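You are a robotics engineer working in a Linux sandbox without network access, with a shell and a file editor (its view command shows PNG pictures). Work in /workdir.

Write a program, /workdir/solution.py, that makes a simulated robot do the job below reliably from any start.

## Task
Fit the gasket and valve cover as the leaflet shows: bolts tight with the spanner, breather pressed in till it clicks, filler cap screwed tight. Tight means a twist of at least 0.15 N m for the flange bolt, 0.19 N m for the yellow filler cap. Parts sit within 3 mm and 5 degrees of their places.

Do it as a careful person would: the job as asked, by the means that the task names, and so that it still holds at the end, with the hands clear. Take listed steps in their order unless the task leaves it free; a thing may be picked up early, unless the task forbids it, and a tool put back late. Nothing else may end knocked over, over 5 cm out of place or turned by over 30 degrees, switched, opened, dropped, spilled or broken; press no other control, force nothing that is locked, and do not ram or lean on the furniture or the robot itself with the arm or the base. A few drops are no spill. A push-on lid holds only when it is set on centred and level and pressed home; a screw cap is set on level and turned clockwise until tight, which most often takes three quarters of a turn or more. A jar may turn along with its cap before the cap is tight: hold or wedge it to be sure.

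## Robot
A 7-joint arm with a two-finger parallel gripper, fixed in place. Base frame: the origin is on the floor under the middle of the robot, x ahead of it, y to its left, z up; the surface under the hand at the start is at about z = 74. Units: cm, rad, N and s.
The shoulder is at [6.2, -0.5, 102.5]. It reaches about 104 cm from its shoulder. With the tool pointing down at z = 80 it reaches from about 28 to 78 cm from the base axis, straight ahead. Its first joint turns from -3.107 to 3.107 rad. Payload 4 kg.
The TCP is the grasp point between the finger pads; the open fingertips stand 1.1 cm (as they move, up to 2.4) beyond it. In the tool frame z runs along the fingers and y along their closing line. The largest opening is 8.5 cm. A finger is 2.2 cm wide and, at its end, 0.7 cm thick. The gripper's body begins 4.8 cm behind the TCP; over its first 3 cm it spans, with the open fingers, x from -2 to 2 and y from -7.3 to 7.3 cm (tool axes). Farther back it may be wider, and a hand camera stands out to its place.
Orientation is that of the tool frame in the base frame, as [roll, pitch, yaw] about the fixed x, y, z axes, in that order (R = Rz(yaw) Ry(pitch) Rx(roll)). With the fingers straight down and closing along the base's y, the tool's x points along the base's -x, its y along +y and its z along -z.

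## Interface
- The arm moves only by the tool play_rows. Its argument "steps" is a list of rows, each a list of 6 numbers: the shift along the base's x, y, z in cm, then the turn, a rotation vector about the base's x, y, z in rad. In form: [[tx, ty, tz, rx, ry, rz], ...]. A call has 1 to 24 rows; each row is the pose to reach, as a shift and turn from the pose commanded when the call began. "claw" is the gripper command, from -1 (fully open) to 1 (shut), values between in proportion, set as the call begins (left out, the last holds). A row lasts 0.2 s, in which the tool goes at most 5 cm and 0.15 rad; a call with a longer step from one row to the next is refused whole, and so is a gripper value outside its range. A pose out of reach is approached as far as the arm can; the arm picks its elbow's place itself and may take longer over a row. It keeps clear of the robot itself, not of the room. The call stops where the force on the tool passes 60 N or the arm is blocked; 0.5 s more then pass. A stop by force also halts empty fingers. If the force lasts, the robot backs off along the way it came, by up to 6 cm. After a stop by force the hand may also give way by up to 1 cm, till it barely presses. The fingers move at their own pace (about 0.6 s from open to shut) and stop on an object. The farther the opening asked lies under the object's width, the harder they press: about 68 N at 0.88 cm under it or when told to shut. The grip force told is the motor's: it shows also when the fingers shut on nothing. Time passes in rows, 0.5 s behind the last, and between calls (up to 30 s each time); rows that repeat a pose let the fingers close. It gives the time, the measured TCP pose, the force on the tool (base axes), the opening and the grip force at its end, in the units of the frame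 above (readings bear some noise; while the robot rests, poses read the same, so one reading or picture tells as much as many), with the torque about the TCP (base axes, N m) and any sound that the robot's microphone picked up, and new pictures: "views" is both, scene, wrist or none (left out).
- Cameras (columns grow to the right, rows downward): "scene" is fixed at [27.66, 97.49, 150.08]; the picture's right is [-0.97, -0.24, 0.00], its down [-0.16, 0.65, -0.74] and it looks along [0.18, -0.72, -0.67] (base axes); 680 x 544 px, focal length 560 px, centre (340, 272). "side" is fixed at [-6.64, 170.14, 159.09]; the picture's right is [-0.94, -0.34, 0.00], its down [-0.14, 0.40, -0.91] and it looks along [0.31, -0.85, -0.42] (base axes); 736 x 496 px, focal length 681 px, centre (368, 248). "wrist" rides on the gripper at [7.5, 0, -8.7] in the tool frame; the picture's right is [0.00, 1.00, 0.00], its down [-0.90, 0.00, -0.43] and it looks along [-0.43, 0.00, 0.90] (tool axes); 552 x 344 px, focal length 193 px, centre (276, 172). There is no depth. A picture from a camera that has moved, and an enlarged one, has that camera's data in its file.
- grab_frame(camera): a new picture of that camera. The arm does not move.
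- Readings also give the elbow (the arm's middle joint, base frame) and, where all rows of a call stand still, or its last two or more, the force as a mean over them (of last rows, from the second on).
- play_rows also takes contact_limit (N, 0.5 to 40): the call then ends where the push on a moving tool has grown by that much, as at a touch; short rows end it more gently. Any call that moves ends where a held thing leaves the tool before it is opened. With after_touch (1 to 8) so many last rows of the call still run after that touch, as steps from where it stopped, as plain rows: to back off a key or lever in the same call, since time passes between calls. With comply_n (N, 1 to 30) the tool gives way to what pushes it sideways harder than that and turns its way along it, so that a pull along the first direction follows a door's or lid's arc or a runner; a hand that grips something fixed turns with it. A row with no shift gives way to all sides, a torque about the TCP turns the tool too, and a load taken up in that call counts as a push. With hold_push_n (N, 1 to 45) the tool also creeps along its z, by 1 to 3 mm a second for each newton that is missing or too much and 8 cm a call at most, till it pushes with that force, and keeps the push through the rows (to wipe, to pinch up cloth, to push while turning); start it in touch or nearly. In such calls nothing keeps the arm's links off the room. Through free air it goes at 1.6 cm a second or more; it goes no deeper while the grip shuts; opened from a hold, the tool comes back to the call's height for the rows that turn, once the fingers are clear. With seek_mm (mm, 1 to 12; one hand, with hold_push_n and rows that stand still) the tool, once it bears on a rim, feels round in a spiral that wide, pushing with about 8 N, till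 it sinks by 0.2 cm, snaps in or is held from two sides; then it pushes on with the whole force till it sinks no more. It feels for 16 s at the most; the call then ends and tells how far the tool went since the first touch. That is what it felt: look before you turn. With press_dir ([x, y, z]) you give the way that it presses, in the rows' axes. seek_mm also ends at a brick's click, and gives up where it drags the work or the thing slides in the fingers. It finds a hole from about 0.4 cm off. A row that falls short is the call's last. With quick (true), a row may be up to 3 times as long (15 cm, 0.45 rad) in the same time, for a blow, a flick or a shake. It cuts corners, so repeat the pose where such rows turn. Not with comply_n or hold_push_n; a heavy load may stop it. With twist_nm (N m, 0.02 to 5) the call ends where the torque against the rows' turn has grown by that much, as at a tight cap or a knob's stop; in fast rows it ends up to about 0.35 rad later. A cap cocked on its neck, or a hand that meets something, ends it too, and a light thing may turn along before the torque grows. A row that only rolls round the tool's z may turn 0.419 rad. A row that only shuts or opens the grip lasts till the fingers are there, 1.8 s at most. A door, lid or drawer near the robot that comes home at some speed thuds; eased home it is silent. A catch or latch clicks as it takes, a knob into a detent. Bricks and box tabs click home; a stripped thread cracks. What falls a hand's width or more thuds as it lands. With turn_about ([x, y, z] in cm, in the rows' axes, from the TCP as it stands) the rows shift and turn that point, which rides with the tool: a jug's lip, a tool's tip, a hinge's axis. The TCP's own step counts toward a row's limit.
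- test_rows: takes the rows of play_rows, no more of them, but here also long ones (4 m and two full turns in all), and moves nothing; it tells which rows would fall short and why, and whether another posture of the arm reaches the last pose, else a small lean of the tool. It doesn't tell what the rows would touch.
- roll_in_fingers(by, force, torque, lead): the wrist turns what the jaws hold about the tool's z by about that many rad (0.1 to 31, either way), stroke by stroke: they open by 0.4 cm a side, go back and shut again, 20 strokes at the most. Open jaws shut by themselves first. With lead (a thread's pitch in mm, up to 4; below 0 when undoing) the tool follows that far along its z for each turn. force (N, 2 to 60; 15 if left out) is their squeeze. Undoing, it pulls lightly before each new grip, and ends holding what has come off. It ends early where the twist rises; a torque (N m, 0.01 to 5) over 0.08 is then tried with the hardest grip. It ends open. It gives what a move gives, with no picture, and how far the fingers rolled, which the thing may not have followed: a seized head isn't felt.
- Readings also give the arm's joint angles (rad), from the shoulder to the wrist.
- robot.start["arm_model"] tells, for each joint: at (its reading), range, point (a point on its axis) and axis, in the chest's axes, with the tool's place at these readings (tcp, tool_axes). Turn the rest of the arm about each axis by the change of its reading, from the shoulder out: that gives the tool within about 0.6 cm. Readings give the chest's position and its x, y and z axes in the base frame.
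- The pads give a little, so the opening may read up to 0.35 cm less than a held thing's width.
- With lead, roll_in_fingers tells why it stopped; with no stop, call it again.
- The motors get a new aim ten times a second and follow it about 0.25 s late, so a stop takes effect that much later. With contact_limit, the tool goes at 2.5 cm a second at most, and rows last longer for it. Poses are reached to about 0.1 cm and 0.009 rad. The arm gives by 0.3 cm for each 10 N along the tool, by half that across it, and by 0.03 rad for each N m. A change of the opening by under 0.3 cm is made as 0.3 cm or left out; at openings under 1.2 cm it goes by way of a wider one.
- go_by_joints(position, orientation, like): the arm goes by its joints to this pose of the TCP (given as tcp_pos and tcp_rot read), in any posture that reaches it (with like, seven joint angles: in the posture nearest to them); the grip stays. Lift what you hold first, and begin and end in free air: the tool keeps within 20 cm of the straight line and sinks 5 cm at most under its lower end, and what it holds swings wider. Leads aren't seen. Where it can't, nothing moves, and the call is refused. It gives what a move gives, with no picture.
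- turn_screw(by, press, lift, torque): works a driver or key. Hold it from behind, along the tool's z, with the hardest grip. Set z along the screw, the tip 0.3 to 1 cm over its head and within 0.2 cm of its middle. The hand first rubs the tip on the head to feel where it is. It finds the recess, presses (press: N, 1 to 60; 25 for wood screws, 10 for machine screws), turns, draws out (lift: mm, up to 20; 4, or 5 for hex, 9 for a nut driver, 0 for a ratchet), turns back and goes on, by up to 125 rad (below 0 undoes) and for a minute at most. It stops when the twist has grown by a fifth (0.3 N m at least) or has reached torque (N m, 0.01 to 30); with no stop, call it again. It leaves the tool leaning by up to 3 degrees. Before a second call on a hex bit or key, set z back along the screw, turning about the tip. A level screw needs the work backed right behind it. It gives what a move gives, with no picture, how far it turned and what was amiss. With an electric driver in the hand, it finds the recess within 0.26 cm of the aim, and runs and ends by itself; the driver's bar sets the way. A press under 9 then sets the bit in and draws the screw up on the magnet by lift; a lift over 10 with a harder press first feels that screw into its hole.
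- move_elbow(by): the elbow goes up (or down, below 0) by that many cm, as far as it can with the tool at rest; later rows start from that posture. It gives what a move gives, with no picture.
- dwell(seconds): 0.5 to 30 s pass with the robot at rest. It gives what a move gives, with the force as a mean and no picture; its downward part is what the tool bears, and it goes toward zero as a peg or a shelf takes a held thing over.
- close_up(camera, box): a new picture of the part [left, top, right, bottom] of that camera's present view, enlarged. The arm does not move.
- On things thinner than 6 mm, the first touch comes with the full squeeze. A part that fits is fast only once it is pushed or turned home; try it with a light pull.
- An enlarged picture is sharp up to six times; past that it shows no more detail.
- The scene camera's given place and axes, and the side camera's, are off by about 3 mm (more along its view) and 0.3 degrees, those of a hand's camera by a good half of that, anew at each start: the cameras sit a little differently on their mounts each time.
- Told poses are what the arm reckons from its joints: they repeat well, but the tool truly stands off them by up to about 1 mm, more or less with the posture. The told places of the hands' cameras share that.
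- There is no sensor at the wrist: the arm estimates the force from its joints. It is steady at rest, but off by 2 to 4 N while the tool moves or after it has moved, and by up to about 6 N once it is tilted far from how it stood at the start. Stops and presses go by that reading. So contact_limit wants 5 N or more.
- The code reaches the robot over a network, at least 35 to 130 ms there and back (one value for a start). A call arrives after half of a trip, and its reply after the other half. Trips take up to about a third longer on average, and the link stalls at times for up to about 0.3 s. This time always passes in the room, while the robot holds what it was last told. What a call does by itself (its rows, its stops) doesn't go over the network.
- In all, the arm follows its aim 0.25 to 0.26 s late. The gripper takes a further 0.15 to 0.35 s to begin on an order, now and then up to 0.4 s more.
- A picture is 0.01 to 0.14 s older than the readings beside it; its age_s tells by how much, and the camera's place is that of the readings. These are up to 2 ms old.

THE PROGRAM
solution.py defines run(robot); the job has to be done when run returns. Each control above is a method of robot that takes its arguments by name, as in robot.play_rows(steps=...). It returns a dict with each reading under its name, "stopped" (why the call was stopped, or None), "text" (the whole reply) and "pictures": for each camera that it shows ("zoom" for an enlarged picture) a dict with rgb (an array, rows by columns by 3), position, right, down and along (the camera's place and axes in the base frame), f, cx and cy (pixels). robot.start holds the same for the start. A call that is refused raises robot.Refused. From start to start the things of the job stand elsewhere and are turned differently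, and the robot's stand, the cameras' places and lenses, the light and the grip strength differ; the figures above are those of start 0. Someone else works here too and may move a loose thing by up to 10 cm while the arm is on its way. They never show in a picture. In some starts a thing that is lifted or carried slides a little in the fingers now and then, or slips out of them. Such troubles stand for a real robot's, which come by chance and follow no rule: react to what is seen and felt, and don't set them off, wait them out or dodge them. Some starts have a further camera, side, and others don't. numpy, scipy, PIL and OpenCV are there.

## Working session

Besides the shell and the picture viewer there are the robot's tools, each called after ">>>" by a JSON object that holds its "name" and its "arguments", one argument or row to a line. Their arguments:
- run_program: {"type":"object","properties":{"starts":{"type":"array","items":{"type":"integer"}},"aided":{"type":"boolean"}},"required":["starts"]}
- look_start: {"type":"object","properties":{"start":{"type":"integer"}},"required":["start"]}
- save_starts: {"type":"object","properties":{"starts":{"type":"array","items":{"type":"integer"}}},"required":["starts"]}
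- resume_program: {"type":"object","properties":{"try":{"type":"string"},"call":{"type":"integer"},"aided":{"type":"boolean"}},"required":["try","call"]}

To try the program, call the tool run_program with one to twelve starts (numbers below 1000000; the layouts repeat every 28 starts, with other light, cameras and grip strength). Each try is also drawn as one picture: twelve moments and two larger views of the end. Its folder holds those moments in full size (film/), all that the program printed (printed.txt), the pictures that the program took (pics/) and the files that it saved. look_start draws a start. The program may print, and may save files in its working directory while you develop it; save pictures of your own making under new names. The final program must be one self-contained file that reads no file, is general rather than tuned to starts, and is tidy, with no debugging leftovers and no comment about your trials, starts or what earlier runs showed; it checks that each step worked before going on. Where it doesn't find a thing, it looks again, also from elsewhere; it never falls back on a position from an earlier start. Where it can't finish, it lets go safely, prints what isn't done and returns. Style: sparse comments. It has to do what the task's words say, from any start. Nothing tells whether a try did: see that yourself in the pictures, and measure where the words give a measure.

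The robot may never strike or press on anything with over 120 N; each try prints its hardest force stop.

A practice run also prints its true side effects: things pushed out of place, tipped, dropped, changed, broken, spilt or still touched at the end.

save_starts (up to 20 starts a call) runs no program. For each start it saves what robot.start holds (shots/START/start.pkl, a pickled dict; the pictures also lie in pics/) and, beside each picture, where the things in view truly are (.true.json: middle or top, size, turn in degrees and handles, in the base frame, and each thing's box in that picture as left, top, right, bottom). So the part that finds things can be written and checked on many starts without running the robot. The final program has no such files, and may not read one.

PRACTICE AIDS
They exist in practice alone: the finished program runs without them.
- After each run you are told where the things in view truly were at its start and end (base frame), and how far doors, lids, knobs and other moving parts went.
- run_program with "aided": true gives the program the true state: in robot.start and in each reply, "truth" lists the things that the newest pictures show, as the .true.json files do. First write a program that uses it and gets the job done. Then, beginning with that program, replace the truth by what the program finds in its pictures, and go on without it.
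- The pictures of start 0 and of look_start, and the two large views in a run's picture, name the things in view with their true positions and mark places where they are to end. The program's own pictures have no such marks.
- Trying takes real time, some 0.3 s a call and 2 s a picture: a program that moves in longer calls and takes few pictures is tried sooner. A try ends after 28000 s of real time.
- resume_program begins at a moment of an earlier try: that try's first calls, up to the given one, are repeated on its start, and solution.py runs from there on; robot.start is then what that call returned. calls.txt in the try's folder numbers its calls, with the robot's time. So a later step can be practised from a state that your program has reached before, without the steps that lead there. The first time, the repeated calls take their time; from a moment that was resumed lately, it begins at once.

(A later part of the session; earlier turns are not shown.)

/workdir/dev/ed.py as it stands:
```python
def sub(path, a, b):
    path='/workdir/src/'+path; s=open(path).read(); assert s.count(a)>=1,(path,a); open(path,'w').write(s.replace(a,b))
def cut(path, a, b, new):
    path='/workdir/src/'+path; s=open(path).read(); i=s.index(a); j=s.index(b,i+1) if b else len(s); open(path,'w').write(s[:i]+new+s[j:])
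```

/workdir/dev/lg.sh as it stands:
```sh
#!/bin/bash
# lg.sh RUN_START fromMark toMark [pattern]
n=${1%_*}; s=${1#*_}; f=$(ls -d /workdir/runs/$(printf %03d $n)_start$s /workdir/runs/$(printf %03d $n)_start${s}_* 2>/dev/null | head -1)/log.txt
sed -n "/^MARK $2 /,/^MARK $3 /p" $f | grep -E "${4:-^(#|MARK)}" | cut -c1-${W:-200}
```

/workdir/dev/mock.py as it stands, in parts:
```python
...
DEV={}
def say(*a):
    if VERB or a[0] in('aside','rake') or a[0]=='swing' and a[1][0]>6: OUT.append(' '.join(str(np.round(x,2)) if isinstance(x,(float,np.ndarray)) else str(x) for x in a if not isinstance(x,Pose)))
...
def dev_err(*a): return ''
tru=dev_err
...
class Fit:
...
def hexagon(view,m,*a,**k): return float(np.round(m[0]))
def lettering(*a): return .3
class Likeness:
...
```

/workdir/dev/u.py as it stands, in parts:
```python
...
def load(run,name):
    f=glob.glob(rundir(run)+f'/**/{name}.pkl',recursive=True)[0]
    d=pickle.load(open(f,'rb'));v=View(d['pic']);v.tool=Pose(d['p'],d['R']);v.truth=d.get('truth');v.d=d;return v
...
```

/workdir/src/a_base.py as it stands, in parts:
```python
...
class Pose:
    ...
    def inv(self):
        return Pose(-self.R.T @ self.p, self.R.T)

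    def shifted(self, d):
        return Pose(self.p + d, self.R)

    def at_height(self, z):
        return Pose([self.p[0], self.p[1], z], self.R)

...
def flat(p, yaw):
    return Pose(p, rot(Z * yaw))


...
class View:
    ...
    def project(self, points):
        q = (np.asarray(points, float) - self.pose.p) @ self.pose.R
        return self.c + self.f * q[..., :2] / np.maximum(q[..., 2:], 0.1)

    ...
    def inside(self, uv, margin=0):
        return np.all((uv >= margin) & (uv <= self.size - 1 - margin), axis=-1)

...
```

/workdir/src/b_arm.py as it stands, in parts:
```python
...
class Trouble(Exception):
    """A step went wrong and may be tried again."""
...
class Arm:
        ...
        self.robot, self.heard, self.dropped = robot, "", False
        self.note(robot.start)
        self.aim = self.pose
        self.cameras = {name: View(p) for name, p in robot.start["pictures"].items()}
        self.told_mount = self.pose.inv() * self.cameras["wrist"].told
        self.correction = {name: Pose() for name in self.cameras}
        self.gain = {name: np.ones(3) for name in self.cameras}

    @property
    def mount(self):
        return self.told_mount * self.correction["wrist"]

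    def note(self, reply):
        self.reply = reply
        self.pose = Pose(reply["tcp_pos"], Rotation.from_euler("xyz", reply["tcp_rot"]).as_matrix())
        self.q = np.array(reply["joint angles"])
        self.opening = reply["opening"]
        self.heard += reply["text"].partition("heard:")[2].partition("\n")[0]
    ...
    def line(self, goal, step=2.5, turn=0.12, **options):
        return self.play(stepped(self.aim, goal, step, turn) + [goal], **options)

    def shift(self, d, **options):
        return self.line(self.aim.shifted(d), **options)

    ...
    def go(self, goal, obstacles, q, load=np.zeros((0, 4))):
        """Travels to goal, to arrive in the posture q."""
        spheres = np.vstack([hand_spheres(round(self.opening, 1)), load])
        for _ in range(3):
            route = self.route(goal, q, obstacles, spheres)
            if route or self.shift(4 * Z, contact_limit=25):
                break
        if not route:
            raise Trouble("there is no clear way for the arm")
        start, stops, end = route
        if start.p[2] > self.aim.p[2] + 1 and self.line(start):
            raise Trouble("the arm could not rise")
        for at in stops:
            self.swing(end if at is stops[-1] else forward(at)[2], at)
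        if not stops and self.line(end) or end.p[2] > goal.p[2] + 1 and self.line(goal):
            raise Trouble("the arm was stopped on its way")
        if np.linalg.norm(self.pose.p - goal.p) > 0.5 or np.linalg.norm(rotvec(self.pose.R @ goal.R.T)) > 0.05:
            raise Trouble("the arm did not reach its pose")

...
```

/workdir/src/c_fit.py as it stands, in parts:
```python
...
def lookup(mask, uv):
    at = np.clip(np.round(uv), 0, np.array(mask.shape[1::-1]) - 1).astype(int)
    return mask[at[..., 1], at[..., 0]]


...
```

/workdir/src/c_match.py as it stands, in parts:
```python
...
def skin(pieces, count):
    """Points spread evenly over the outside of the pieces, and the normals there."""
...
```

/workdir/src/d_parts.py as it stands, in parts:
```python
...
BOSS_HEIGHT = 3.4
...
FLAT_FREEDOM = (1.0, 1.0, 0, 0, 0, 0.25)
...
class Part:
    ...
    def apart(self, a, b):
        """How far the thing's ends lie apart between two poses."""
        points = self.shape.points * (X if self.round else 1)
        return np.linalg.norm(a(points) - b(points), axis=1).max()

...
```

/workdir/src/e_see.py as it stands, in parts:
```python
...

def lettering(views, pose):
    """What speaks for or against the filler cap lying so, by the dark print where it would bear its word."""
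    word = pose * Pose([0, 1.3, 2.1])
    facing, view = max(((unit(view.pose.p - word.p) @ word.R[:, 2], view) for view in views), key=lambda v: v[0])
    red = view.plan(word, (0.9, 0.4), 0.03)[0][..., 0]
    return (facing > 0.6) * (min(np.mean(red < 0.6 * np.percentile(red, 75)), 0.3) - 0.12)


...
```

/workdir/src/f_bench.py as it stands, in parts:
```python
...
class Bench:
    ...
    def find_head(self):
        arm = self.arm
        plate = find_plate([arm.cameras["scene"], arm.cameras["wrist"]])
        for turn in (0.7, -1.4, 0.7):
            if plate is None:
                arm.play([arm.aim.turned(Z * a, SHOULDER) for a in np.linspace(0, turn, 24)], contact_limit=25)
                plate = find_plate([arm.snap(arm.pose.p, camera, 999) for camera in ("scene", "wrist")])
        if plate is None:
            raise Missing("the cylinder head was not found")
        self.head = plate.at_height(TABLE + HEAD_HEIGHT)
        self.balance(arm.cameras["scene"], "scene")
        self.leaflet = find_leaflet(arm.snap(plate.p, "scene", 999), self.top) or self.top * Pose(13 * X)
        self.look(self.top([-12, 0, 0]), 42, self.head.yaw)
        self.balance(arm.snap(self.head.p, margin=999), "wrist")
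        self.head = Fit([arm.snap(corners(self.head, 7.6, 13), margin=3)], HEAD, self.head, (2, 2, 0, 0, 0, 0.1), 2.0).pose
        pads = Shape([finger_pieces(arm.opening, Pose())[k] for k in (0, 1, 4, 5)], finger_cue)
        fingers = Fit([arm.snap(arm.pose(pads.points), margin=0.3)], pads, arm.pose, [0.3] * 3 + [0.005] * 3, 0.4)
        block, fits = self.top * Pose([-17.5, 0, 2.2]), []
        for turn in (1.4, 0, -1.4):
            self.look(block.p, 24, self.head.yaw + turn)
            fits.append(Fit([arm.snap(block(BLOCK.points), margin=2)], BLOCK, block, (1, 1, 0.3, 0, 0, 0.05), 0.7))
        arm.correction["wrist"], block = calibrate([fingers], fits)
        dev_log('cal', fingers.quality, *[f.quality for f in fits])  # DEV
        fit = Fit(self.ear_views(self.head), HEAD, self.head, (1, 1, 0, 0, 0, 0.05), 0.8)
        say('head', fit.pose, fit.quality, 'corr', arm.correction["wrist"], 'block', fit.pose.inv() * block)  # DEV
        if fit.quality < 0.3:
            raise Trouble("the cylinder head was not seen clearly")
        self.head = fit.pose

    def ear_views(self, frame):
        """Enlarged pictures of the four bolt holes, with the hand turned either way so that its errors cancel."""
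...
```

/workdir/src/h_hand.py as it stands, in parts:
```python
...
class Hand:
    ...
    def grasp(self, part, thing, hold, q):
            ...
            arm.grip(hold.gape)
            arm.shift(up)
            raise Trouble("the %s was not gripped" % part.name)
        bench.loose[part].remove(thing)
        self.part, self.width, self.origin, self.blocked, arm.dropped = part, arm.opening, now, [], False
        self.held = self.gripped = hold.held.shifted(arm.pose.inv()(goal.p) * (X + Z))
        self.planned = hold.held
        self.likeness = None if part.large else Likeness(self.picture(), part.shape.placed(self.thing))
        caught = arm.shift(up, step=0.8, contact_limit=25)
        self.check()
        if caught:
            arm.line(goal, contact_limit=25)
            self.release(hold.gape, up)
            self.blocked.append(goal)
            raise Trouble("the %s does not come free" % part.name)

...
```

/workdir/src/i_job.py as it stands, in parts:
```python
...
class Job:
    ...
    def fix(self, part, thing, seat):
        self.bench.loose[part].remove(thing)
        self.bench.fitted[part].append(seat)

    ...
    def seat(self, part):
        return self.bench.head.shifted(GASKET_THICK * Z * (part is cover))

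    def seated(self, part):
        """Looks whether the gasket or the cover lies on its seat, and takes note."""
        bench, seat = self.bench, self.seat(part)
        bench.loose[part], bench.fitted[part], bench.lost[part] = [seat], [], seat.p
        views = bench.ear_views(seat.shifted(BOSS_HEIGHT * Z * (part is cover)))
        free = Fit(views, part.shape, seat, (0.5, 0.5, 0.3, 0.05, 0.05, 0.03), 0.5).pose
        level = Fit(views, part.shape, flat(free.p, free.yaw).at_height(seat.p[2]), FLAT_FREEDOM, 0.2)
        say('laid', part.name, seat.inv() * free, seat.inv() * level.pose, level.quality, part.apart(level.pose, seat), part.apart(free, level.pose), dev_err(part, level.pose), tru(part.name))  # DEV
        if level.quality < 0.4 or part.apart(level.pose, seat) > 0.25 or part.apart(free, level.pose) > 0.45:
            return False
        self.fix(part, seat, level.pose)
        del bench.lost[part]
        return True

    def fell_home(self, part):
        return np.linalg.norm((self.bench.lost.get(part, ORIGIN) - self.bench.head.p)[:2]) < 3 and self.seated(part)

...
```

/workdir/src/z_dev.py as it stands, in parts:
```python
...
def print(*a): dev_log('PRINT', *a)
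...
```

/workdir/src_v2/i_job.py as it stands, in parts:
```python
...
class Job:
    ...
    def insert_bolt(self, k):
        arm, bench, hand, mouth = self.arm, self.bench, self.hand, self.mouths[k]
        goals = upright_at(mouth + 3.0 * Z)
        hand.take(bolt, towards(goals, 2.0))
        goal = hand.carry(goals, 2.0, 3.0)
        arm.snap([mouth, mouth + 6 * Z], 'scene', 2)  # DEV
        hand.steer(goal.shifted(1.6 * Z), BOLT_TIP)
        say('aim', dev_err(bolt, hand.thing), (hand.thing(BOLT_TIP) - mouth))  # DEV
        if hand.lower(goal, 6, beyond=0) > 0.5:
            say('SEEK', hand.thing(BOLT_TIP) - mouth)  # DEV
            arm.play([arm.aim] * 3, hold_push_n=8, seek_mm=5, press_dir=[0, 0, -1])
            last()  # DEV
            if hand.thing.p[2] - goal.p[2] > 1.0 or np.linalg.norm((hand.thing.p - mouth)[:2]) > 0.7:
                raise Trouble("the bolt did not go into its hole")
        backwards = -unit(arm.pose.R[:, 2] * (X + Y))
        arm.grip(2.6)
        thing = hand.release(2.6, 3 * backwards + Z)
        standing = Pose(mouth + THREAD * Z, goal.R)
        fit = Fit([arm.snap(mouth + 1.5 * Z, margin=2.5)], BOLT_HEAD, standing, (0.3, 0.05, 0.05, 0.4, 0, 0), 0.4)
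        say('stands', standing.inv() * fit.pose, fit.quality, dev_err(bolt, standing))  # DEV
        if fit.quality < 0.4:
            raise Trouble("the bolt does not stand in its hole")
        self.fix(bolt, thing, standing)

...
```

```bash
cd /workdir && cat > /tmp/e.py <<'E'
import sys; sys.path.insert(0,'dev')
from ed import *
sub('e_see.py','def lettering(','''def coloured(views, part, pose):
    """The share of a part's upper faces that shows its colour."""
    places = [view.project(pose(part.skin[part.normals[:, 2] > 0.9])) for view in views]
    return np.concatenate([lookup(part.cue(view.rgb), uv)[view.inside(uv)] for view, uv in zip(views, places)]).mean()


def lettering(''')
sub('f_bench.py','(1, 1, 0, 0, 0, 0.05), 0.8)','(1, 1, 0, 0, 0, 0.05), 0.8, finest=0.15)')
sub('f_bench.py','if fit.quality < 0.3:\n            raise Trouble("the cylinder','if fit.quality < 0.4:\n            raise Trouble("the cylinder')
cut('i_job.py','        bench.loose[part], bench.fitted[part], bench.lost[part] =','    def fell_home','''        bench.loose[part], bench.fitted[part] = [seat], []
        bench.lost.pop(part, None)
        views = bench.ear_views(seat.shifted(BOSS_HEIGHT * Z * (part is cover)))
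        free = Fit(views, part.shape, seat, (0.5, 0.5, 0.3, 0.05, 0.05, 0.03), 0.5, finest=0.15).pose
        level = Fit(views, part.shape, flat(free.p, free.yaw).at_height(seat.p[2]), FLAT_FREEDOM, 0.2, finest=0.15)
        say('laid', part.name, seat.inv() * free, seat.inv() * level.pose, level.quality, coloured(views, part, seat), part.apart(level.pose, seat), part.apart(free, level.pose), dev_err(part, level.pose), tru(part.name))  # DEV
        there = level.quality > 0.45 and coloured(views, part, level.pose) > 0.5
        if there and part.apart(level.pose, seat) < 0.25 and part.apart(free, level.pose) < 0.45:
            self.fix(part, seat, level.pose)
        return bool(bench.fitted[part])

''')
sub('b_arm.py','''    @property
    def roll(self):''','''    def lift(self, goal, **options):
        """Rises to goal in as many pulls as it takes: at full stretch the shoulder barely lifts a load."""
        for _ in range(5):
            stop = self.line(goal, **options)
            if not stop or "blocked" not in stop:
                return stop
        return None

    @property
    def roll(self):''')
sub('b_arm.py','and self.line(start):','and self.lift(start):')
sub('h_hand.py','caught = arm.shift(up, step=0.8, contact_limit=25)','caught = arm.lift(goal.shifted(up), step=0.8, contact_limit=25)')
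E
python3 /tmp/e.py; echo "def coloured(*a): return 1" > /tmp/x; sed -i 's/^def lettering(\*a): return .3/&\ndef coloured(*a): return 1/' dev/mock.py
F='s/ T \[[^]]*\]//; s/ q \[.*//'; W=230 dev/lg.sh 26_19 7 8 '^(# (grasp|aside|TROUBLE|measure|rest|search|[0-9]))' | sed "$F"; W=230 dev/lg.sh 26_4 5 6 '^(# (grasp|aside|TROUBLE|rest|[0-9]))' | sed "$F"
```

```text
# measure bolt 1 0.97 0.0 bol(1,1,1;98)
# measure bolt 2 0.99 0.0 bol(1,1,0;98)
# rest 1.01 bol(1,1,4;98)
# aside bolt 24 True [-10.68, -3.18, 0.68]
# grasp bolt 488 2.54 2.35 <[-1.64, 0.0, 2.19] [0.0, 165.7, -0.0]> hover <[-0.05, 0.07, 0.01] [-0.0, 0.0, -0.2]> 0.95
# 416 1305.3 play {'claw': 1.0} [60.1, 3.39, 77.02] [3.138, 0.394, 2.295] F [0.1, 1.1, 6.8] o 0.0 66.5  ['mean force: [0.34, 0.65, 5.01]']
# TROUBLE put in bolt 4 the bolt was not gripped
# measure bolt 1 0.97 0.0 bol(0,1,1;100)
# measure bolt 2 0.93 0.0 bol(0,1,1;100)
# rest 0.94 bol(1,1,5;100)
# aside bolt 24 True [-10.29, -3.28, 0.65]
# grasp bolt 488 2.54 2.35 <[-1.64, 0.0, 2.19] [0.0, 165.7, -0.0]> hover <[-0.01, 0.05, 0.0] [-0.1, -0.0, -0.9]> 0.86
# 430 1334.9 play {'claw': 1.0} [60.41, 3.06, 76.86] [-3.14, 0.382, 2.309] F [1.1, -1.0, 0.1] o 0.0 60.1 stopped in row 1: the force on the tool passed its limit at 60 N (the readings are from after the stop
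# TROUBLE put in bolt 4 the bolt was not gripped
# measure bolt 1 0.04 0.0 bol(-10,-7,-4;85)
# measure bolt 2 0.04 0.0 bol(-10,-14,-3;85)
# measure bolt 3 0.96 0.31 bol(0,0,0;85)
# rest 0.04 bol(0,0,0;85)
# aside bolt 24 True [-9.75, -3.96, 0.66]
# grasp bolt 1561 3.88 6.43 <[1.74, -0.42, 2.04] [-111.2, 111.2, 28.4]> hover <[-0.05, -0.05, -0.0] [0.0, -0.0, -0.2]> 0.92
# TROUBLE put in bolt 4 the bolt slipped out of the fingers
# search bolt 3 0.22 <[65.66, 25.46, 74.5] [3.9, 2.6, -112.7]> bol(0,0,1;85)
# measure bolt 1 0.95 0.0 bol(0,0,3;85)
# measure bolt 2 0.97 0.0 bol(0,0,1;85)
# rest 0.14 bol(0,0,0;85)
# grasp bolt 70 1.36 2.59 <[1.0, -0.17, 2.04] [-22.7, 149.9, 5.8]> hover <[-0.02, 0.05, -0.0] [0.0, -0.0, -0.1]> 0.87
# rest 0.25 bol(0,0,0;85)
# aside bolt 24 False [-14.21, -2.04, 0.57]
# rest 0.06 bol(0,-1,0;85)
# aside bolt 24 True [-10.16, -1.45, 0.66]
# grasp bolt 2500 4.74 1.75 <[-1.64, -0.44, 2.15] [2.1, 164.9, 16.5]> hover <[-0.01, -0.01, -0.0] [-0.0, 0.0, 0.0]> 0.96
# 173 526.4 play {'claw': 1.0} [51.24, 10.04, 76.97] [2.941, 0.152, 1.578] F [1.0, 0.4, 1.0] o 0.0 65.6  ['mean force: [0.89, 0.35, 1.42]']
# TROUBLE put in bolt 2 the bolt was not gripped
# rest 0.02 bol(1,0,0;85)
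# aside bolt 24 True [-9.91, 12.69, 0.66]
# grasp bolt 9 0.52 1.88 <[1.73, 0.0, 2.18] [178.6, 0.0, -22.4]> hover <[-0.0, 0.0, -0.0] [0.0, -0.0, -0.2]> 0.94
# rest 0.02 bol(0,0,0;85)
# grasp bolt 2 0.16 1.88 <[0.97, 0.0, 2.04] [0.0, 151.4, -0.0]> hover <[-0.0, -0.0, -0.0] [0.0, 0.0, -0.1]> 0.89
```

```bash
cd /workdir && W=150 dev/lg.sh 26_27 9 9r | grep -v "^# sight" | head -50
```

```text
MARK 9 418 tighten bolt 2 cpu 76
# swing [0.32, 0.06, 2.36, 1.13]
# follow <[0.01, 0.03, 0.1] [-0.0, -1.1, 0.2]> spa(0,0,1;6)
# follow <[0.05, 0.01, 0.07] [-0.0, -0.8, 0.2]> spa(0,-1,1;6)
# follow <[-0.01, -0.03, 0.05] [0.0, -0.5, -0.1]> spa(0,0,1;6)
# hex [0.06, -0.08, 0.8] [91.24, 90.38]
# engage 0 [-0.92, 0.03, 0.13] [-0.8, -10.0, 4.6]
# engage 0.2 [-0.92, 0.03, 0.15] [-1.0, -11.6, 3.9]
# engage -0.3 [-0.91, 0.02, 0.16] [-2.3, -10.4, 3.5]
# engage 0.4 [-0.9, 0.04, 0.21] [-0.2, -9.8, 3.6]
# follow <[-0.01, 0.01, -0.0] [0.0, 0.1, 0.1]> spa(0,0,2;7)
# follow <[-0.0, -0.02, 0.01] [0.1, -0.1, -0.1]> spa(0,0,2;7)
# hex [0.07, -0.09, 0.8] [91.8, 91.52]
# engage 0 [-1.55, 0.05, 0.06] [-1.7, -17.0, 2.8]
# engage 0.2 [-1.57, 0.06, 0.11] [1.3, -3.9, 1.1]
# engage -0.3 [-0.96, 0.02, 0.08] [-0.9, -1.5, 0.2]
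# engage 0.4 [-0.93, 0.03, 0.16] [-2.1, -9.7, 4.8]
# follow <[0.01, 0.02, -0.01] [0.1, 0.2, 0.2]> spa(-1,0,1;7)
# follow <[-0.01, -0.01, -0.01] [0.0, 0.2, -0.0]> spa(0,-1,2;6)
# hex [0.05, -0.06, 0.8] [89.62, 89.74]
# engage 0 [-0.98, 0.02, 0.09] [-0.4, -1.2, 1.3]
# engage 0.2 [-1.0, -0.02, 0.04] [1.3, -1.4, 1.0]
# engage -0.3 [-0.97, 0.05, 0.1] [0.4, -1.9, 0.7]
# engage 0.4 [-0.95, 0.05, 0.13] [-0.8, -1.6, 2.3]
# follow <[0.02, -0.01, 0.0] [0.0, 0.0, -0.0]> spa(0,-1,3;6)
# follow <[0.01, 0.01, 0.03] [0.0, -0.3, 0.2]> spa(0,-1,3;6)
# hex [0.08, -0.03, 0.8] [91.42, 91.43]
# engage 0 [-0.96, 0.04, 0.12] [0.9, -0.5, 1.1]
# engage 0.2 [-0.94, 0.06, 0.14] [0.3, -2.3, 0.7]
# engage -0.3 [-0.94, 0.05, 0.14] [-0.8, -10.8, 4.1]
# engage 0.4 [-0.94, 0.04, 0.15] [-0.6, -11.1, 2.8]
# follow <[-0.06, 0.01, -0.04] [0.1, 0.4, 0.1]> spa(-1,-1,2;7)
# follow <[0.03, 0.0, -0.0] [0.0, 0.1, 0.1]> spa(0,-1,2;6)
# hex [0.06, -0.07, 0.8] [89.16, 89.89]
# engage 0 [-1.58, 0.06, 0.06] [0.1, -0.3, 2.5]
# engage 0.2 [-0.95, 0.08, 0.09] [1.0, -2.6, 2.6]
# engage -0.3 [-0.96, 0.03, 0.1] [-0.2, -2.1, 1.9]
# engage 0.4 [-0.95, 0.09, 0.09] [-1.4, -11.2, 3.2]
# follow <[-0.01, 0.02, 0.01] [0.0, -0.1, 0.2]> spa(0,-2,3;6)
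# follow <[0.01, -0.05, 0.04] [0.1, -0.4, -0.3]> spa(-1,-1,2;6)
# hex [0.06, -0.06, 0.8] [92.72, 91.37]
# engage 0 [-0.95, 0.06, 0.09] [0.6, 0.1, 2.0]
# engage 0.2 [-0.95, 0.05, 0.11] [-1.1, -10.9, 5.7]
# engage -0.3 [-0.95, 0.06, 0.13] [0.5, -11.8, 3.7]
# engage 0.4 [-0.93, 0.03, 0.13] [0.7, -11.4, 3.0]
# follow <[-0.01, -0.03, -0.05] [0.0, 0.6, -0.2]> spa(0,-1,2;6)
# follow <[-0.02, 0.04, 0.04] [-0.0, -0.4, 0.4]> spa(0,-1,3;6)
# hex [0.05, -0.09, 0.8] [90.9, 91.53]
# engage 0 [-1.56, 0.08, 0.09] [0.9, -1.5, 0.0]
# engage 0.2 [-1.5, 0.04, 0.09] [1.4, 0.2, -0.1]
```

```bash
cd /workdir && W=100 dev/lg.sh 26_27 9 9r '^PIC|hex' | head -12 | tr '\n' ' '; echo; W=200 dev/lg.sh 26_27 8 9 'hex|engage|stroke|grasp|swing' | head; W=170 dev/lg.sh 26_27 9r 11 'hex|engage|stroke|grasp|swing|TROUBLE|measure|aside|follow <\[-?(0.[3-9]|[1-9])' | head -40
```

```text
PIC 105 wrist ['watch', 'bring_spanner', 'tighten', 'f'] PIC 106 wrist ['sight_bolt', 'tighten', 'f', 'attempt'] PIC 107 wrist ['sight_bolt', 'tighten', 'f', 'attempt'] # hex [0.06, -0.08, 0.8] [91.24, 90.38] PIC 108 wrist ['sight_bolt', 'tighten', 'f', 'attempt'] PIC 109 wrist ['sight_bolt', 'tighten', 'f', 'attempt'] # hex [0.07, -0.09, 0.8] [91.8, 91.52] PIC 110 wrist ['sight_bolt', 'tighten', 'f', 'attempt'] PIC 111 wrist ['sight_bolt', 'tighten', 'f', 'attempt'] # hex [0.05, -0.06, 0.8] [89.62, 89.74] PIC 112 wrist ['sight_bolt', 'tighten', 'f', 'attempt'] PIC 113 wrist ['sight_bolt', 'tighten', 'f', 'attempt'] 
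327 1306.5 go_b {} [49.3, 0.21, 93.75] [3.131, 0.134, -0.722] F [-1.4, -0.1, 0.7] T [-0.08, -0.36, 0.13] o 1.56 0.0   swing/go q [0.009, 0.476, 0.089, 1.609, -0.122, 1.175, -0.595]
328 1309.0 go_b {} [35.4, -15.16, 92.35] [-3.14, 0.005, -0.475] F [1.7, 0.6, 0.8] T [0.08, 0.12, 0.13] o 1.56 0.1   swing/go q [-0.459, 0.22, 0.028, 2.051, -0.009, 0.876, 0.017]
331 1314.6 go_b {} [31.79, -18.7, 85.32] [-2.635, -0.122, -0.534] F [0.3, -0.1, 0.0] T [0.14, -0.14, 0.35] o 1.56 0.0   swing/go q [-1.107, 0.468, -0.007, 2.19, -0.696, 0.808, 1.171]
333 1316.7 play {'claw': 0.39} [31.8, -18.72, 85.35] [-2.637, -0.124, -0.534] F [0.8, -0.3, 0.3] T [0.19, 0.0, 0.31] o 2.64 0.1  ['mean force: [0.73, -0.36, 0.31]'] grip/grasp q [-1.105, 0.468, -0.005
334 1324.0 go_b {} [39.48, -19.02, 81.68] [-3.141, 0.007, -1.569] F [-1.0, 2.2, 2.0] T [-0.35, -0.18, 0.05] o 2.64 0.1   swing/go q [-0.532, 0.529, -0.01, 2.026, 0.0, 0.59, -1.045]
PIC 91 wrist ['pictures', 'grasp', 'take', 'take_spanner']
# grasp spanner 0 0.0 2.6 <[-5.2, 0.0, 1.68] [180.0, 0.0, 0.0]> hover <[-0.06, 0.04, 0.0] [0.0, 0.0, 0.1]> 0.77
336 1326.4 play {'contact_limit': 10} [39.44, -19.02, 77.72] [-3.141, 0.007, -1.569] F [1.1, 0.4, 3.7] T [0.01, 0.04, 0.06] o 2.64 0.0   settle/grasp q [-0.529, 0.62, -0.005, 2.054, -0.005, 0.471, -1.
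337 1327.3 play {} [39.6, -18.99, 77.72] [3.141, 0.005, -1.569] F [0.4, 0.2, 1.2] T [-0.1, -0.08, 0.07] o 2.64 0.0   settle/grasp q [-0.525, 0.621, -0.003, 2.053, -0.005, 0.473, -1.042]
338 1328.3 play {} [39.51, -19.07, 77.69] [-3.142, 0.007, -1.569] F [1.2, -0.7, 0.4] T [0.04, 0.05, 0.07] o 2.64 0.0   settle/grasp q [-0.529, 0.621, -0.005, 2.053, -0.005, 0.471, -1.038]
654 1966.3 go_b {} [44.11, -12.47, 107.51] [3.14, -0.14, -0.309] F [1.3, 0.0, 0.0] T [0.11, 0.14, -0.03] o 0.0 60.0   swing/go q [-0.333, 0.119, -0.016, 1.648, 0.002, 1.2
656 1969.3 go_b {} [39.41, -27.28, 103.5] [-2.641, -0.123, -0.381] F [1.7, 1.1, -0.4] T [0.06, 0.02, 0.05] o 0.0 60.3   swing/go q [-0.995, 0.421, 0.033, 1.487, -0.48, 1.
658 1974.7 go_b {} [48.94, 2.39, 103.58] [2.637, -0.122, -0.25] F [-0.8, 1.2, 0.9] T [-0.19, -0.46, 0.24] o 0.0 59.9   swing/go q [0.386, 0.422, 0.002, 1.485, 0.471, 1.47
660 1981.0 go_b {} [44.98, -14.25, 85.38] [3.14, -0.14, -0.345] F [1.4, 1.2, 1.6] T [-0.09, 0.06, 0.01] o 0.0 59.7   swing/go q [-0.353, 0.433, 0.002, 2.039, -0.002, 0.52
PIC 145 wrist ['pictures', 'measure', 'search', 'locate']
# measure spanner 1 0.87 0.0 spa(1,0,-2;160)
662 1984.8 go_b {} [43.21, -18.93, 84.16] [-2.635, -0.122, -0.417] F [0.6, 2.2, 1.0] T [-0.34, -0.2, 0.18] o 0.0 59.9   swing/go q [-0.848, 0.614, -0.009, 1.923, -0.693, 
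PIC 146 wrist ['pictures', 'measure', 'search', 'locate']
# measure spanner 2 0.65 0.0 spa(1,0,-3;160)
# aside spanner 4 True [0.94, -26.84, 1.32]
664 1995.4 play {'claw': 0.6} [43.2, -18.92, 84.15] [-2.635, -0.12, -0.415] F [0.6, 2.3, 1.1] T [-0.39, -0.21, 0.18] o 1.68 0.1  ['mean force: [0.62, 2.24, 1.0]'] grip/gr
665 1998.5 go_b {} [50.88, -16.14, 81.21] [-3.14, 0.279, -0.096] F [1.3, -0.8, 2.2] T [0.1, -0.09, 0.1] o 1.68 0.1   swing/go q [-0.302, 0.841, 0.016, 1.4, 0.051, 1.173, 
PIC 147 wrist ['pictures', 'grasp', 'move_aside', 'take']
# grasp spanner 163 2.61 1.7 <[-7.05, -0.0, -2.08] [-0.0, -17.2, 0.0]> hover <[0.03, -0.01, 0.0] [0.0, 0.0, -0.1]> 0.74
667 2000.9 play {'contact_limit': 10} [50.96, -16.16, 77.37] [-3.142, 0.277, -0.098] F [-0.4, 1.1, 5.3] T [-0.17, -0.01, -0.02] o 1.68 0.0   settle/grasp q [-0.3, 0.902, 
668 2001.9 play {} [50.95, -16.15, 77.36] [3.138, 0.272, -0.098] F [1.1, 1.9, 6.7] T [-0.25, -0.05, 0.02] o 1.68 0.0   settle/grasp q [-0.298, 0.897, 0.019, 1.428, 0.051,
669 2002.8 play {} [50.95, -16.15, 77.36] [3.138, 0.27, -0.098] F [0.6, 2.1, 8.7] T [-0.28, -0.02, 0.05] o 1.68 0.0   settle/grasp q [-0.298, 0.897, 0.019, 1.428, 0.052, 
670 2004.4 play {'claw': 1.0} [50.96, -16.21, 77.3] [3.138, 0.267, -0.098] F [2.9, -0.7, 8.8] T [0.04, 0.16, 0.2] o 0.0 59.6  ['mean force: [1.88, 0.28, 8.91]'] grip/gras
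671 2006.2 play {'claw': 0.6} [50.94, -16.19, 77.35] [3.138, 0.267, -0.098] F [0.5, 0.8, 3.3] T [-0.06, -0.08, 0.16] o 1.68 0.0  ['mean force: [0.58, 0.5, 2.59]'] grip/gr
672 2007.3 play {} [50.8, -16.17, 80.94] [3.141, 0.274, -0.096] F [1.6, -0.1, -0.5] T [-0.03, 0.09, 0.09] o 1.68 0.1   grasp/move_aside q [-0.302, 0.841, 0.017, 1.412, 0.
# TROUBLE tighten bolt 2 the spanner was not gripped
674 2012.2 go_b {} [44.97, -14.16, 85.64] [-3.138, -0.14, -0.346] F [-0.5, 0.3, 0.7] T [-0.13, -0.26, 0.26] o 1.68 0.1   swing/go q [-0.353, 0.428, 0.005, 2.035, -0.014, 
PIC 148 wrist ['pictures', 'measure', 'locate', 'take']
# measure spanner 1 0.89 0.0 spa(2,0,-4;179)
676 2016.0 go_b {} [43.19, -19.9, 84.02] [-2.637, -0.12, -0.437] F [0.6, 0.7, 2.5] T [-0.03, -0.03, 0.09] o 1.68 0.0   swing/go q [-0.866, 0.621, -0.014, 1.909, -0.686, 0
PIC 149 wrist ['pictures', 'measure', 'locate', 'take']
# measure spanner 2 0.79 0.0 spa(0,0,-3;179)
# aside spanner 4 True [1.13, -26.78, 0.48]
678 2026.6 play {'claw': 0.39} [43.2, -19.89, 84.02] [-2.639, -0.12, -0.435] F [0.5, 0.7, 2.6] T [-0.02, -0.02, 0.09] o 2.6 0.1  ['mean force: [0.48, 0.72, 2.48]'] grip/g
679 2029.3 go_b {} [45.38, -17.72, 80.59] [3.141, -0.302, 0.07] F [-1.4, 0.3, 0.6] T [-0.1, -0.45, -0.04] o 2.6 0.1   swing/go q [-0.29, 0.559, 0.353, 2.162, -1.1, 0.41, 
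PIC 150 wrist ['pictures', 'grasp', 'move_aside', 'take']
# grasp spanner 266 3.21 2.6 <[-12.75, -0.0, -2.08] [-0.0, 17.2, -0.0]> hover <[0.0, 0.01, 0.0] [0.0, 0.0, 0.3]> 0.66
681 2031.8 play {'contact_limit': 10} [45.4, -17.62, 76.61] [-3.14, -0.302, 0.061] F [0.2, 0.9, 2.8] T [-0.09, -0.21, 0.1] o 2.6 0.2   settle/grasp q [-0.415, 0.651, 0.17
682 2033.5 play {'claw': 1.0} [45.38, -17.59, 76.65] [3.142, -0.302, 0.061] F [-0.7, 0.7, 3.7] T [-0.05, -0.18, 0.12] o 0.8 75.0  ['mean force: [-0.4, 0.66, 3.91]'] grip/
PIC 151 wrist ['picture', 'grasp', 'move_aside', 'take']
684 2036.0 play {'contact_limit': 25} [45.38, -17.56, 80.56] [-3.141, -0.3, 0.061] F [1.6, 0.7, -0.3] T [0.0, 0.12, 0.0] o 0.8 74.3   grasp/move_aside q [-0.291, 0.555, 0
685 2038.1 go_b {} [42.43, -20.03, 83.87] [3.14, -0.307, 0.789] F [0.5, 1.4, 1.5] T [-0.15, -0.07, 0.02] o 0.8 75.3   swing/go q [-0.565, 0.536, 0.232, 1.983, -0.658, 0.7
686 2040.0 go_b {} [39.51, -22.57, 87.16] [-3.141, -0.295, 1.571] F [0.3, 0.8, 1.9] T [-0.11, 0.01, 0.15] o 0.8 74.7   swing/go q [-0.742, 0.571, 0.023, 1.735, -0.258, 1.
PIC 152 wrist ['watch', 'put_down', 'move_aside', 'take']
693 2057.2 go_b {} [35.47, -15.11, 87.13] [-3.138, 0.012, -0.466] F [0.9, 1.0, 1.2] T [-0.11, 0.06, 0.09] o 2.24 0.0   swing/go q [-0.468, 0.326, 0.014, 2.126, -0.012, 0.
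```

```bash
cd /workdir && python3 dev/pv.py 26_27 107 109 111 -c 3 -k 1; for s in 3 4 5 19 25 26 27; do echo -n "$s: "; grep "^# engage\|^MARK" runs/026_start$s/log.txt | awk '/^MARK/{ if ($2+0>=8 && $2+0<=11) printf " |"; next} {gsub(/[\[,]/,""); printf " %s", ($4>-0.3? "+":"-")}' | tr -d ' ' | cut -c1-150; echo; done
```

```text
3: |+++|+++|+++|+++

4: |+++|-------+++|+++|+++

5: |+++|+++-+-+|+++|+++

19: |+++|+++|+++|+++

25: |++|+++|++|++

26: |+++|++|+++|+++

27: |------------++|-----------------------------------------------------------++||--+---------------------------------------+|+--------||-----------+-+|-
```

View /workdir/dev/v.png

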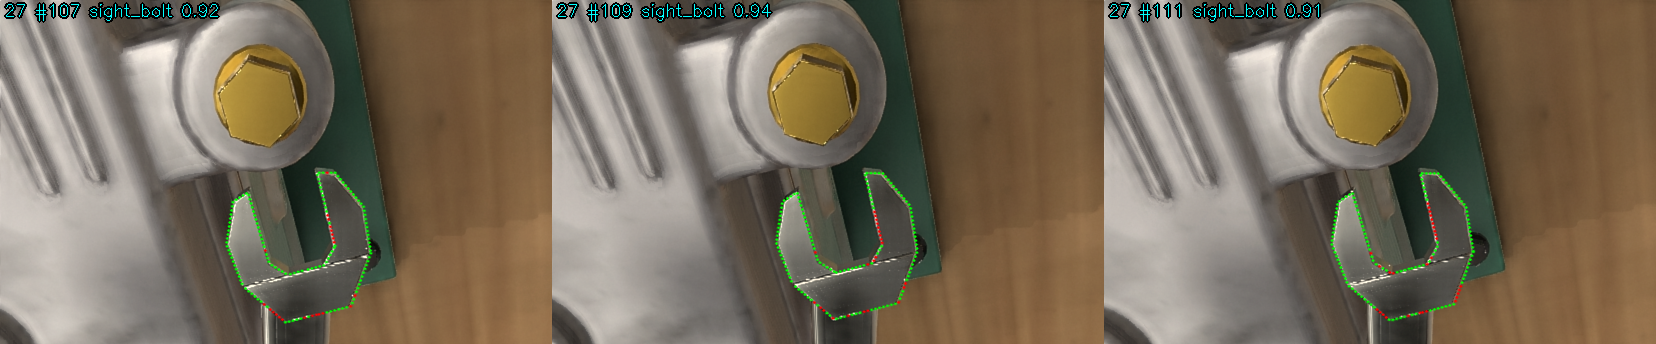

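```bash
cd /workdir && for s in 3 4 5 19 25 26 27; do echo -n "$s: "; sed -n '/^MARK 8 /,/^MARK \(12\|9r\) /p' runs/026_start$s/log.txt | grep "^# follow.*spa\|^# swing\|^# grasp spanner" | python3 -c "
import sys,re
z=p=0;o=[];t=''
for l in sys.stdin:
    v=re.findall(r'-?\d+\.?\d*',l)
    if 'grasp' in l: o.append('G'+v[0]);z=p=0
    elif 'swing' in l: o.append('%s |s%.0f'%(t,float(v[1])*57.3))
    else: z+=float(v[2]);p+=float(v[4]);t='z%.2f p%.1f t%s'%(z,p,v[-1])
print(*o,t)"; done
```

```text
3: G2  |s3 G2 z1.00 p-18.0 t1 |s3 z0.13 p-1.3 t5 |s3 z0.04 p-1.1 t4 |s3 z0.06 p-1.3 t3 |s3 z0.03 p-0.8 t4 |s7 z-0.09 p-0.6 t8
4: G0  |s3 z0.06 p-0.9 t5 |s3 z0.16 p-2.0 t4 |s3 z0.13 p-1.9 t3 |s3 z0.13 p-2.2 t4 |s3 z0.19 p-3.0 t1
5: G6  |s3 z0.07 p-0.5 t5 |s7 z0.02 p-0.6 t8 |s13 z-0.01 p-0.3 t13 |s7 z0.04 p-0.9 t9 |s7 z0.04 p-1.2 t9 |s13 z0.16 p-2.3 t10 |s7 z-0.38 p3.2 t11 |s3 z-0.28 p1.7 t5 |s3 z-0.24 p3.0 t5 |s3 z-0.38 p4.2 t4 |s13 z-0.37 p3.7 t13 |s3 z-0.29 p2.9 t5
19: G2  |s3 z0.06 p-0.5 t4 |s7 z-0.03 p-0.4 t8 |s3 z0.06 p-0.8 t4 |s13 z-0.05 p-0.2 t13
25: G0  |s3 z0.12 p-1.6 t4 |s3 z0.15 p-1.7 t5 |s3 z0.11 p-1.3 t4 |s3 z0.17 p-1.7 t5
26: G0  |s3 z0.02 p-0.6 t4 |s3 z0.16 p-2.2 t7 |s3 z0.16 p-2.2 t6 |s3 z0.06 p-1.4 t5 |s3 z0.17 p-2.3 t5
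27: G0  |s3 z0.29 p-3.4 t5 |s3 z0.18 p-2.2 t4 |s3 z0.44 p-5.7 t2 |s3 z0.36 p-4.6 t3
```

```bash
cd /workdir && F='s/ T \[[^]]*\]//; s/ q \[.*//'; W=200 dev/lg.sh 26_19 7 7rr '^(PIC|4(1[3-7]|2[7-9]|3[01]) )' | sed "$F" | cut -c1-150;  W=200 dev/lg.sh 26_4 5 5r '^(PIC|17[0-4] )' | sed "$F" | cut -c1-150 | tail -7
```

```text
PIC 102 wrist ['pictures', 'measure', 'locate', 'take']
PIC 103 wrist ['pictures', 'measure', 'locate', 'take']
413 1301.2 play {} [60.04, 3.23, 80.6] [3.141, 0.391, 2.295] F [0.9, -1.6, 0.3] o 2.37 0.0   go/go
PIC 104 wrist ['pictures', 'grasp', 'move_aside', 'take']
415 1303.7 play {'contact_limit': 10} [60.01, 3.28, 76.62] [3.141, 0.391, 2.295] F [1.3, -0.3, 0.5] o 2.37 0.0   settle/grasp
416 1305.3 play {'claw': 1.0} [60.1, 3.39, 77.02] [3.138, 0.394, 2.295] F [0.1, 1.1, 6.8] o 0.0 66.5  ['mean force: [0.34, 0.65, 5.01]'] grip/grasp
417 1307.4 play {'claw': 0.45} [60.1, 3.38, 76.98] [3.138, 0.396, 2.295] F [2.0, -0.1, 0.5] o 2.39 0.0  ['mean force: [1.66, 0.05, 0.82]'] grip/grasp
PIC 105 wrist ['pictures', 'measure', 'locate', 'take']
PIC 106 wrist ['pictures', 'measure', 'locate', 'take']
427 1331.0 play {} [60.36, 3.09, 80.62] [-3.141, 0.384, 2.328] F [1.3, -1.2, 1.2] o 2.39 0.0   go/go
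PIC 107 wrist ['pictures', 'grasp', 'move_aside', 'take']
429 1333.6 play {'contact_limit': 10} [60.43, 3.12, 76.62] [-3.14, 0.382, 2.311] F [1.6, -0.4, 0.2] o 2.39 0.1   settle/grasp
430 1334.9 play {'claw': 1.0} [60.41, 3.06, 76.86] [-3.14, 0.382, 2.309] F [1.1, -1.0, 0.1] o 0.0 60.1 stopped in row 1: the force on the tool passed 
431 1336.7 play {'claw': 0.45} [60.41, 3.06, 76.86] [-3.14, 0.382, 2.311] F [0.8, -1.0, 0.2] o 2.39 0.0  ['mean force: [0.92, -1.02, 0.17]'] grip/gras
PIC 70 wrist ['pictures', 'measure', 'locate', 'make_room']
PIC 71 wrist ['pictures', 'measure', 'locate', 'make_room']
170 522.4 play {} [50.48, 9.97, 80.82] [2.941, 0.152, 1.578] F [1.9, 0.8, 0.5] o 1.84 0.0   go/go
PIC 72 wrist ['pictures', 'grasp', 'move_aside', 'make_room']
172 524.9 play {'contact_limit': 10} [51.25, 10.04, 76.96] [2.941, 0.152, 1.578] F [0.8, -0.2, 0.6] o 1.84 0.0   settle/grasp
173 526.4 play {'claw': 1.0} [51.24, 10.04, 76.97] [2.941, 0.152, 1.578] F [1.0, 0.4, 1.0] o 0.0 65.6  ['mean force: [0.89, 0.35, 1.42]'] grip/grasp
174 527.9 play {'claw': 0.59} [51.24, 10.04, 76.96] [2.941, 0.152, 1.578] F [0.8, 1.1, -0.1] o 1.8 0.4  ['mean force: [0.59, 1.11, 0.51]'] grip/grasp
```

```bash
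cd /workdir && python3 dev/pv.py 26_19 102 104 107 26_4 70 72 73 -c 3 -k 0.8
```

```text
(no output)
```

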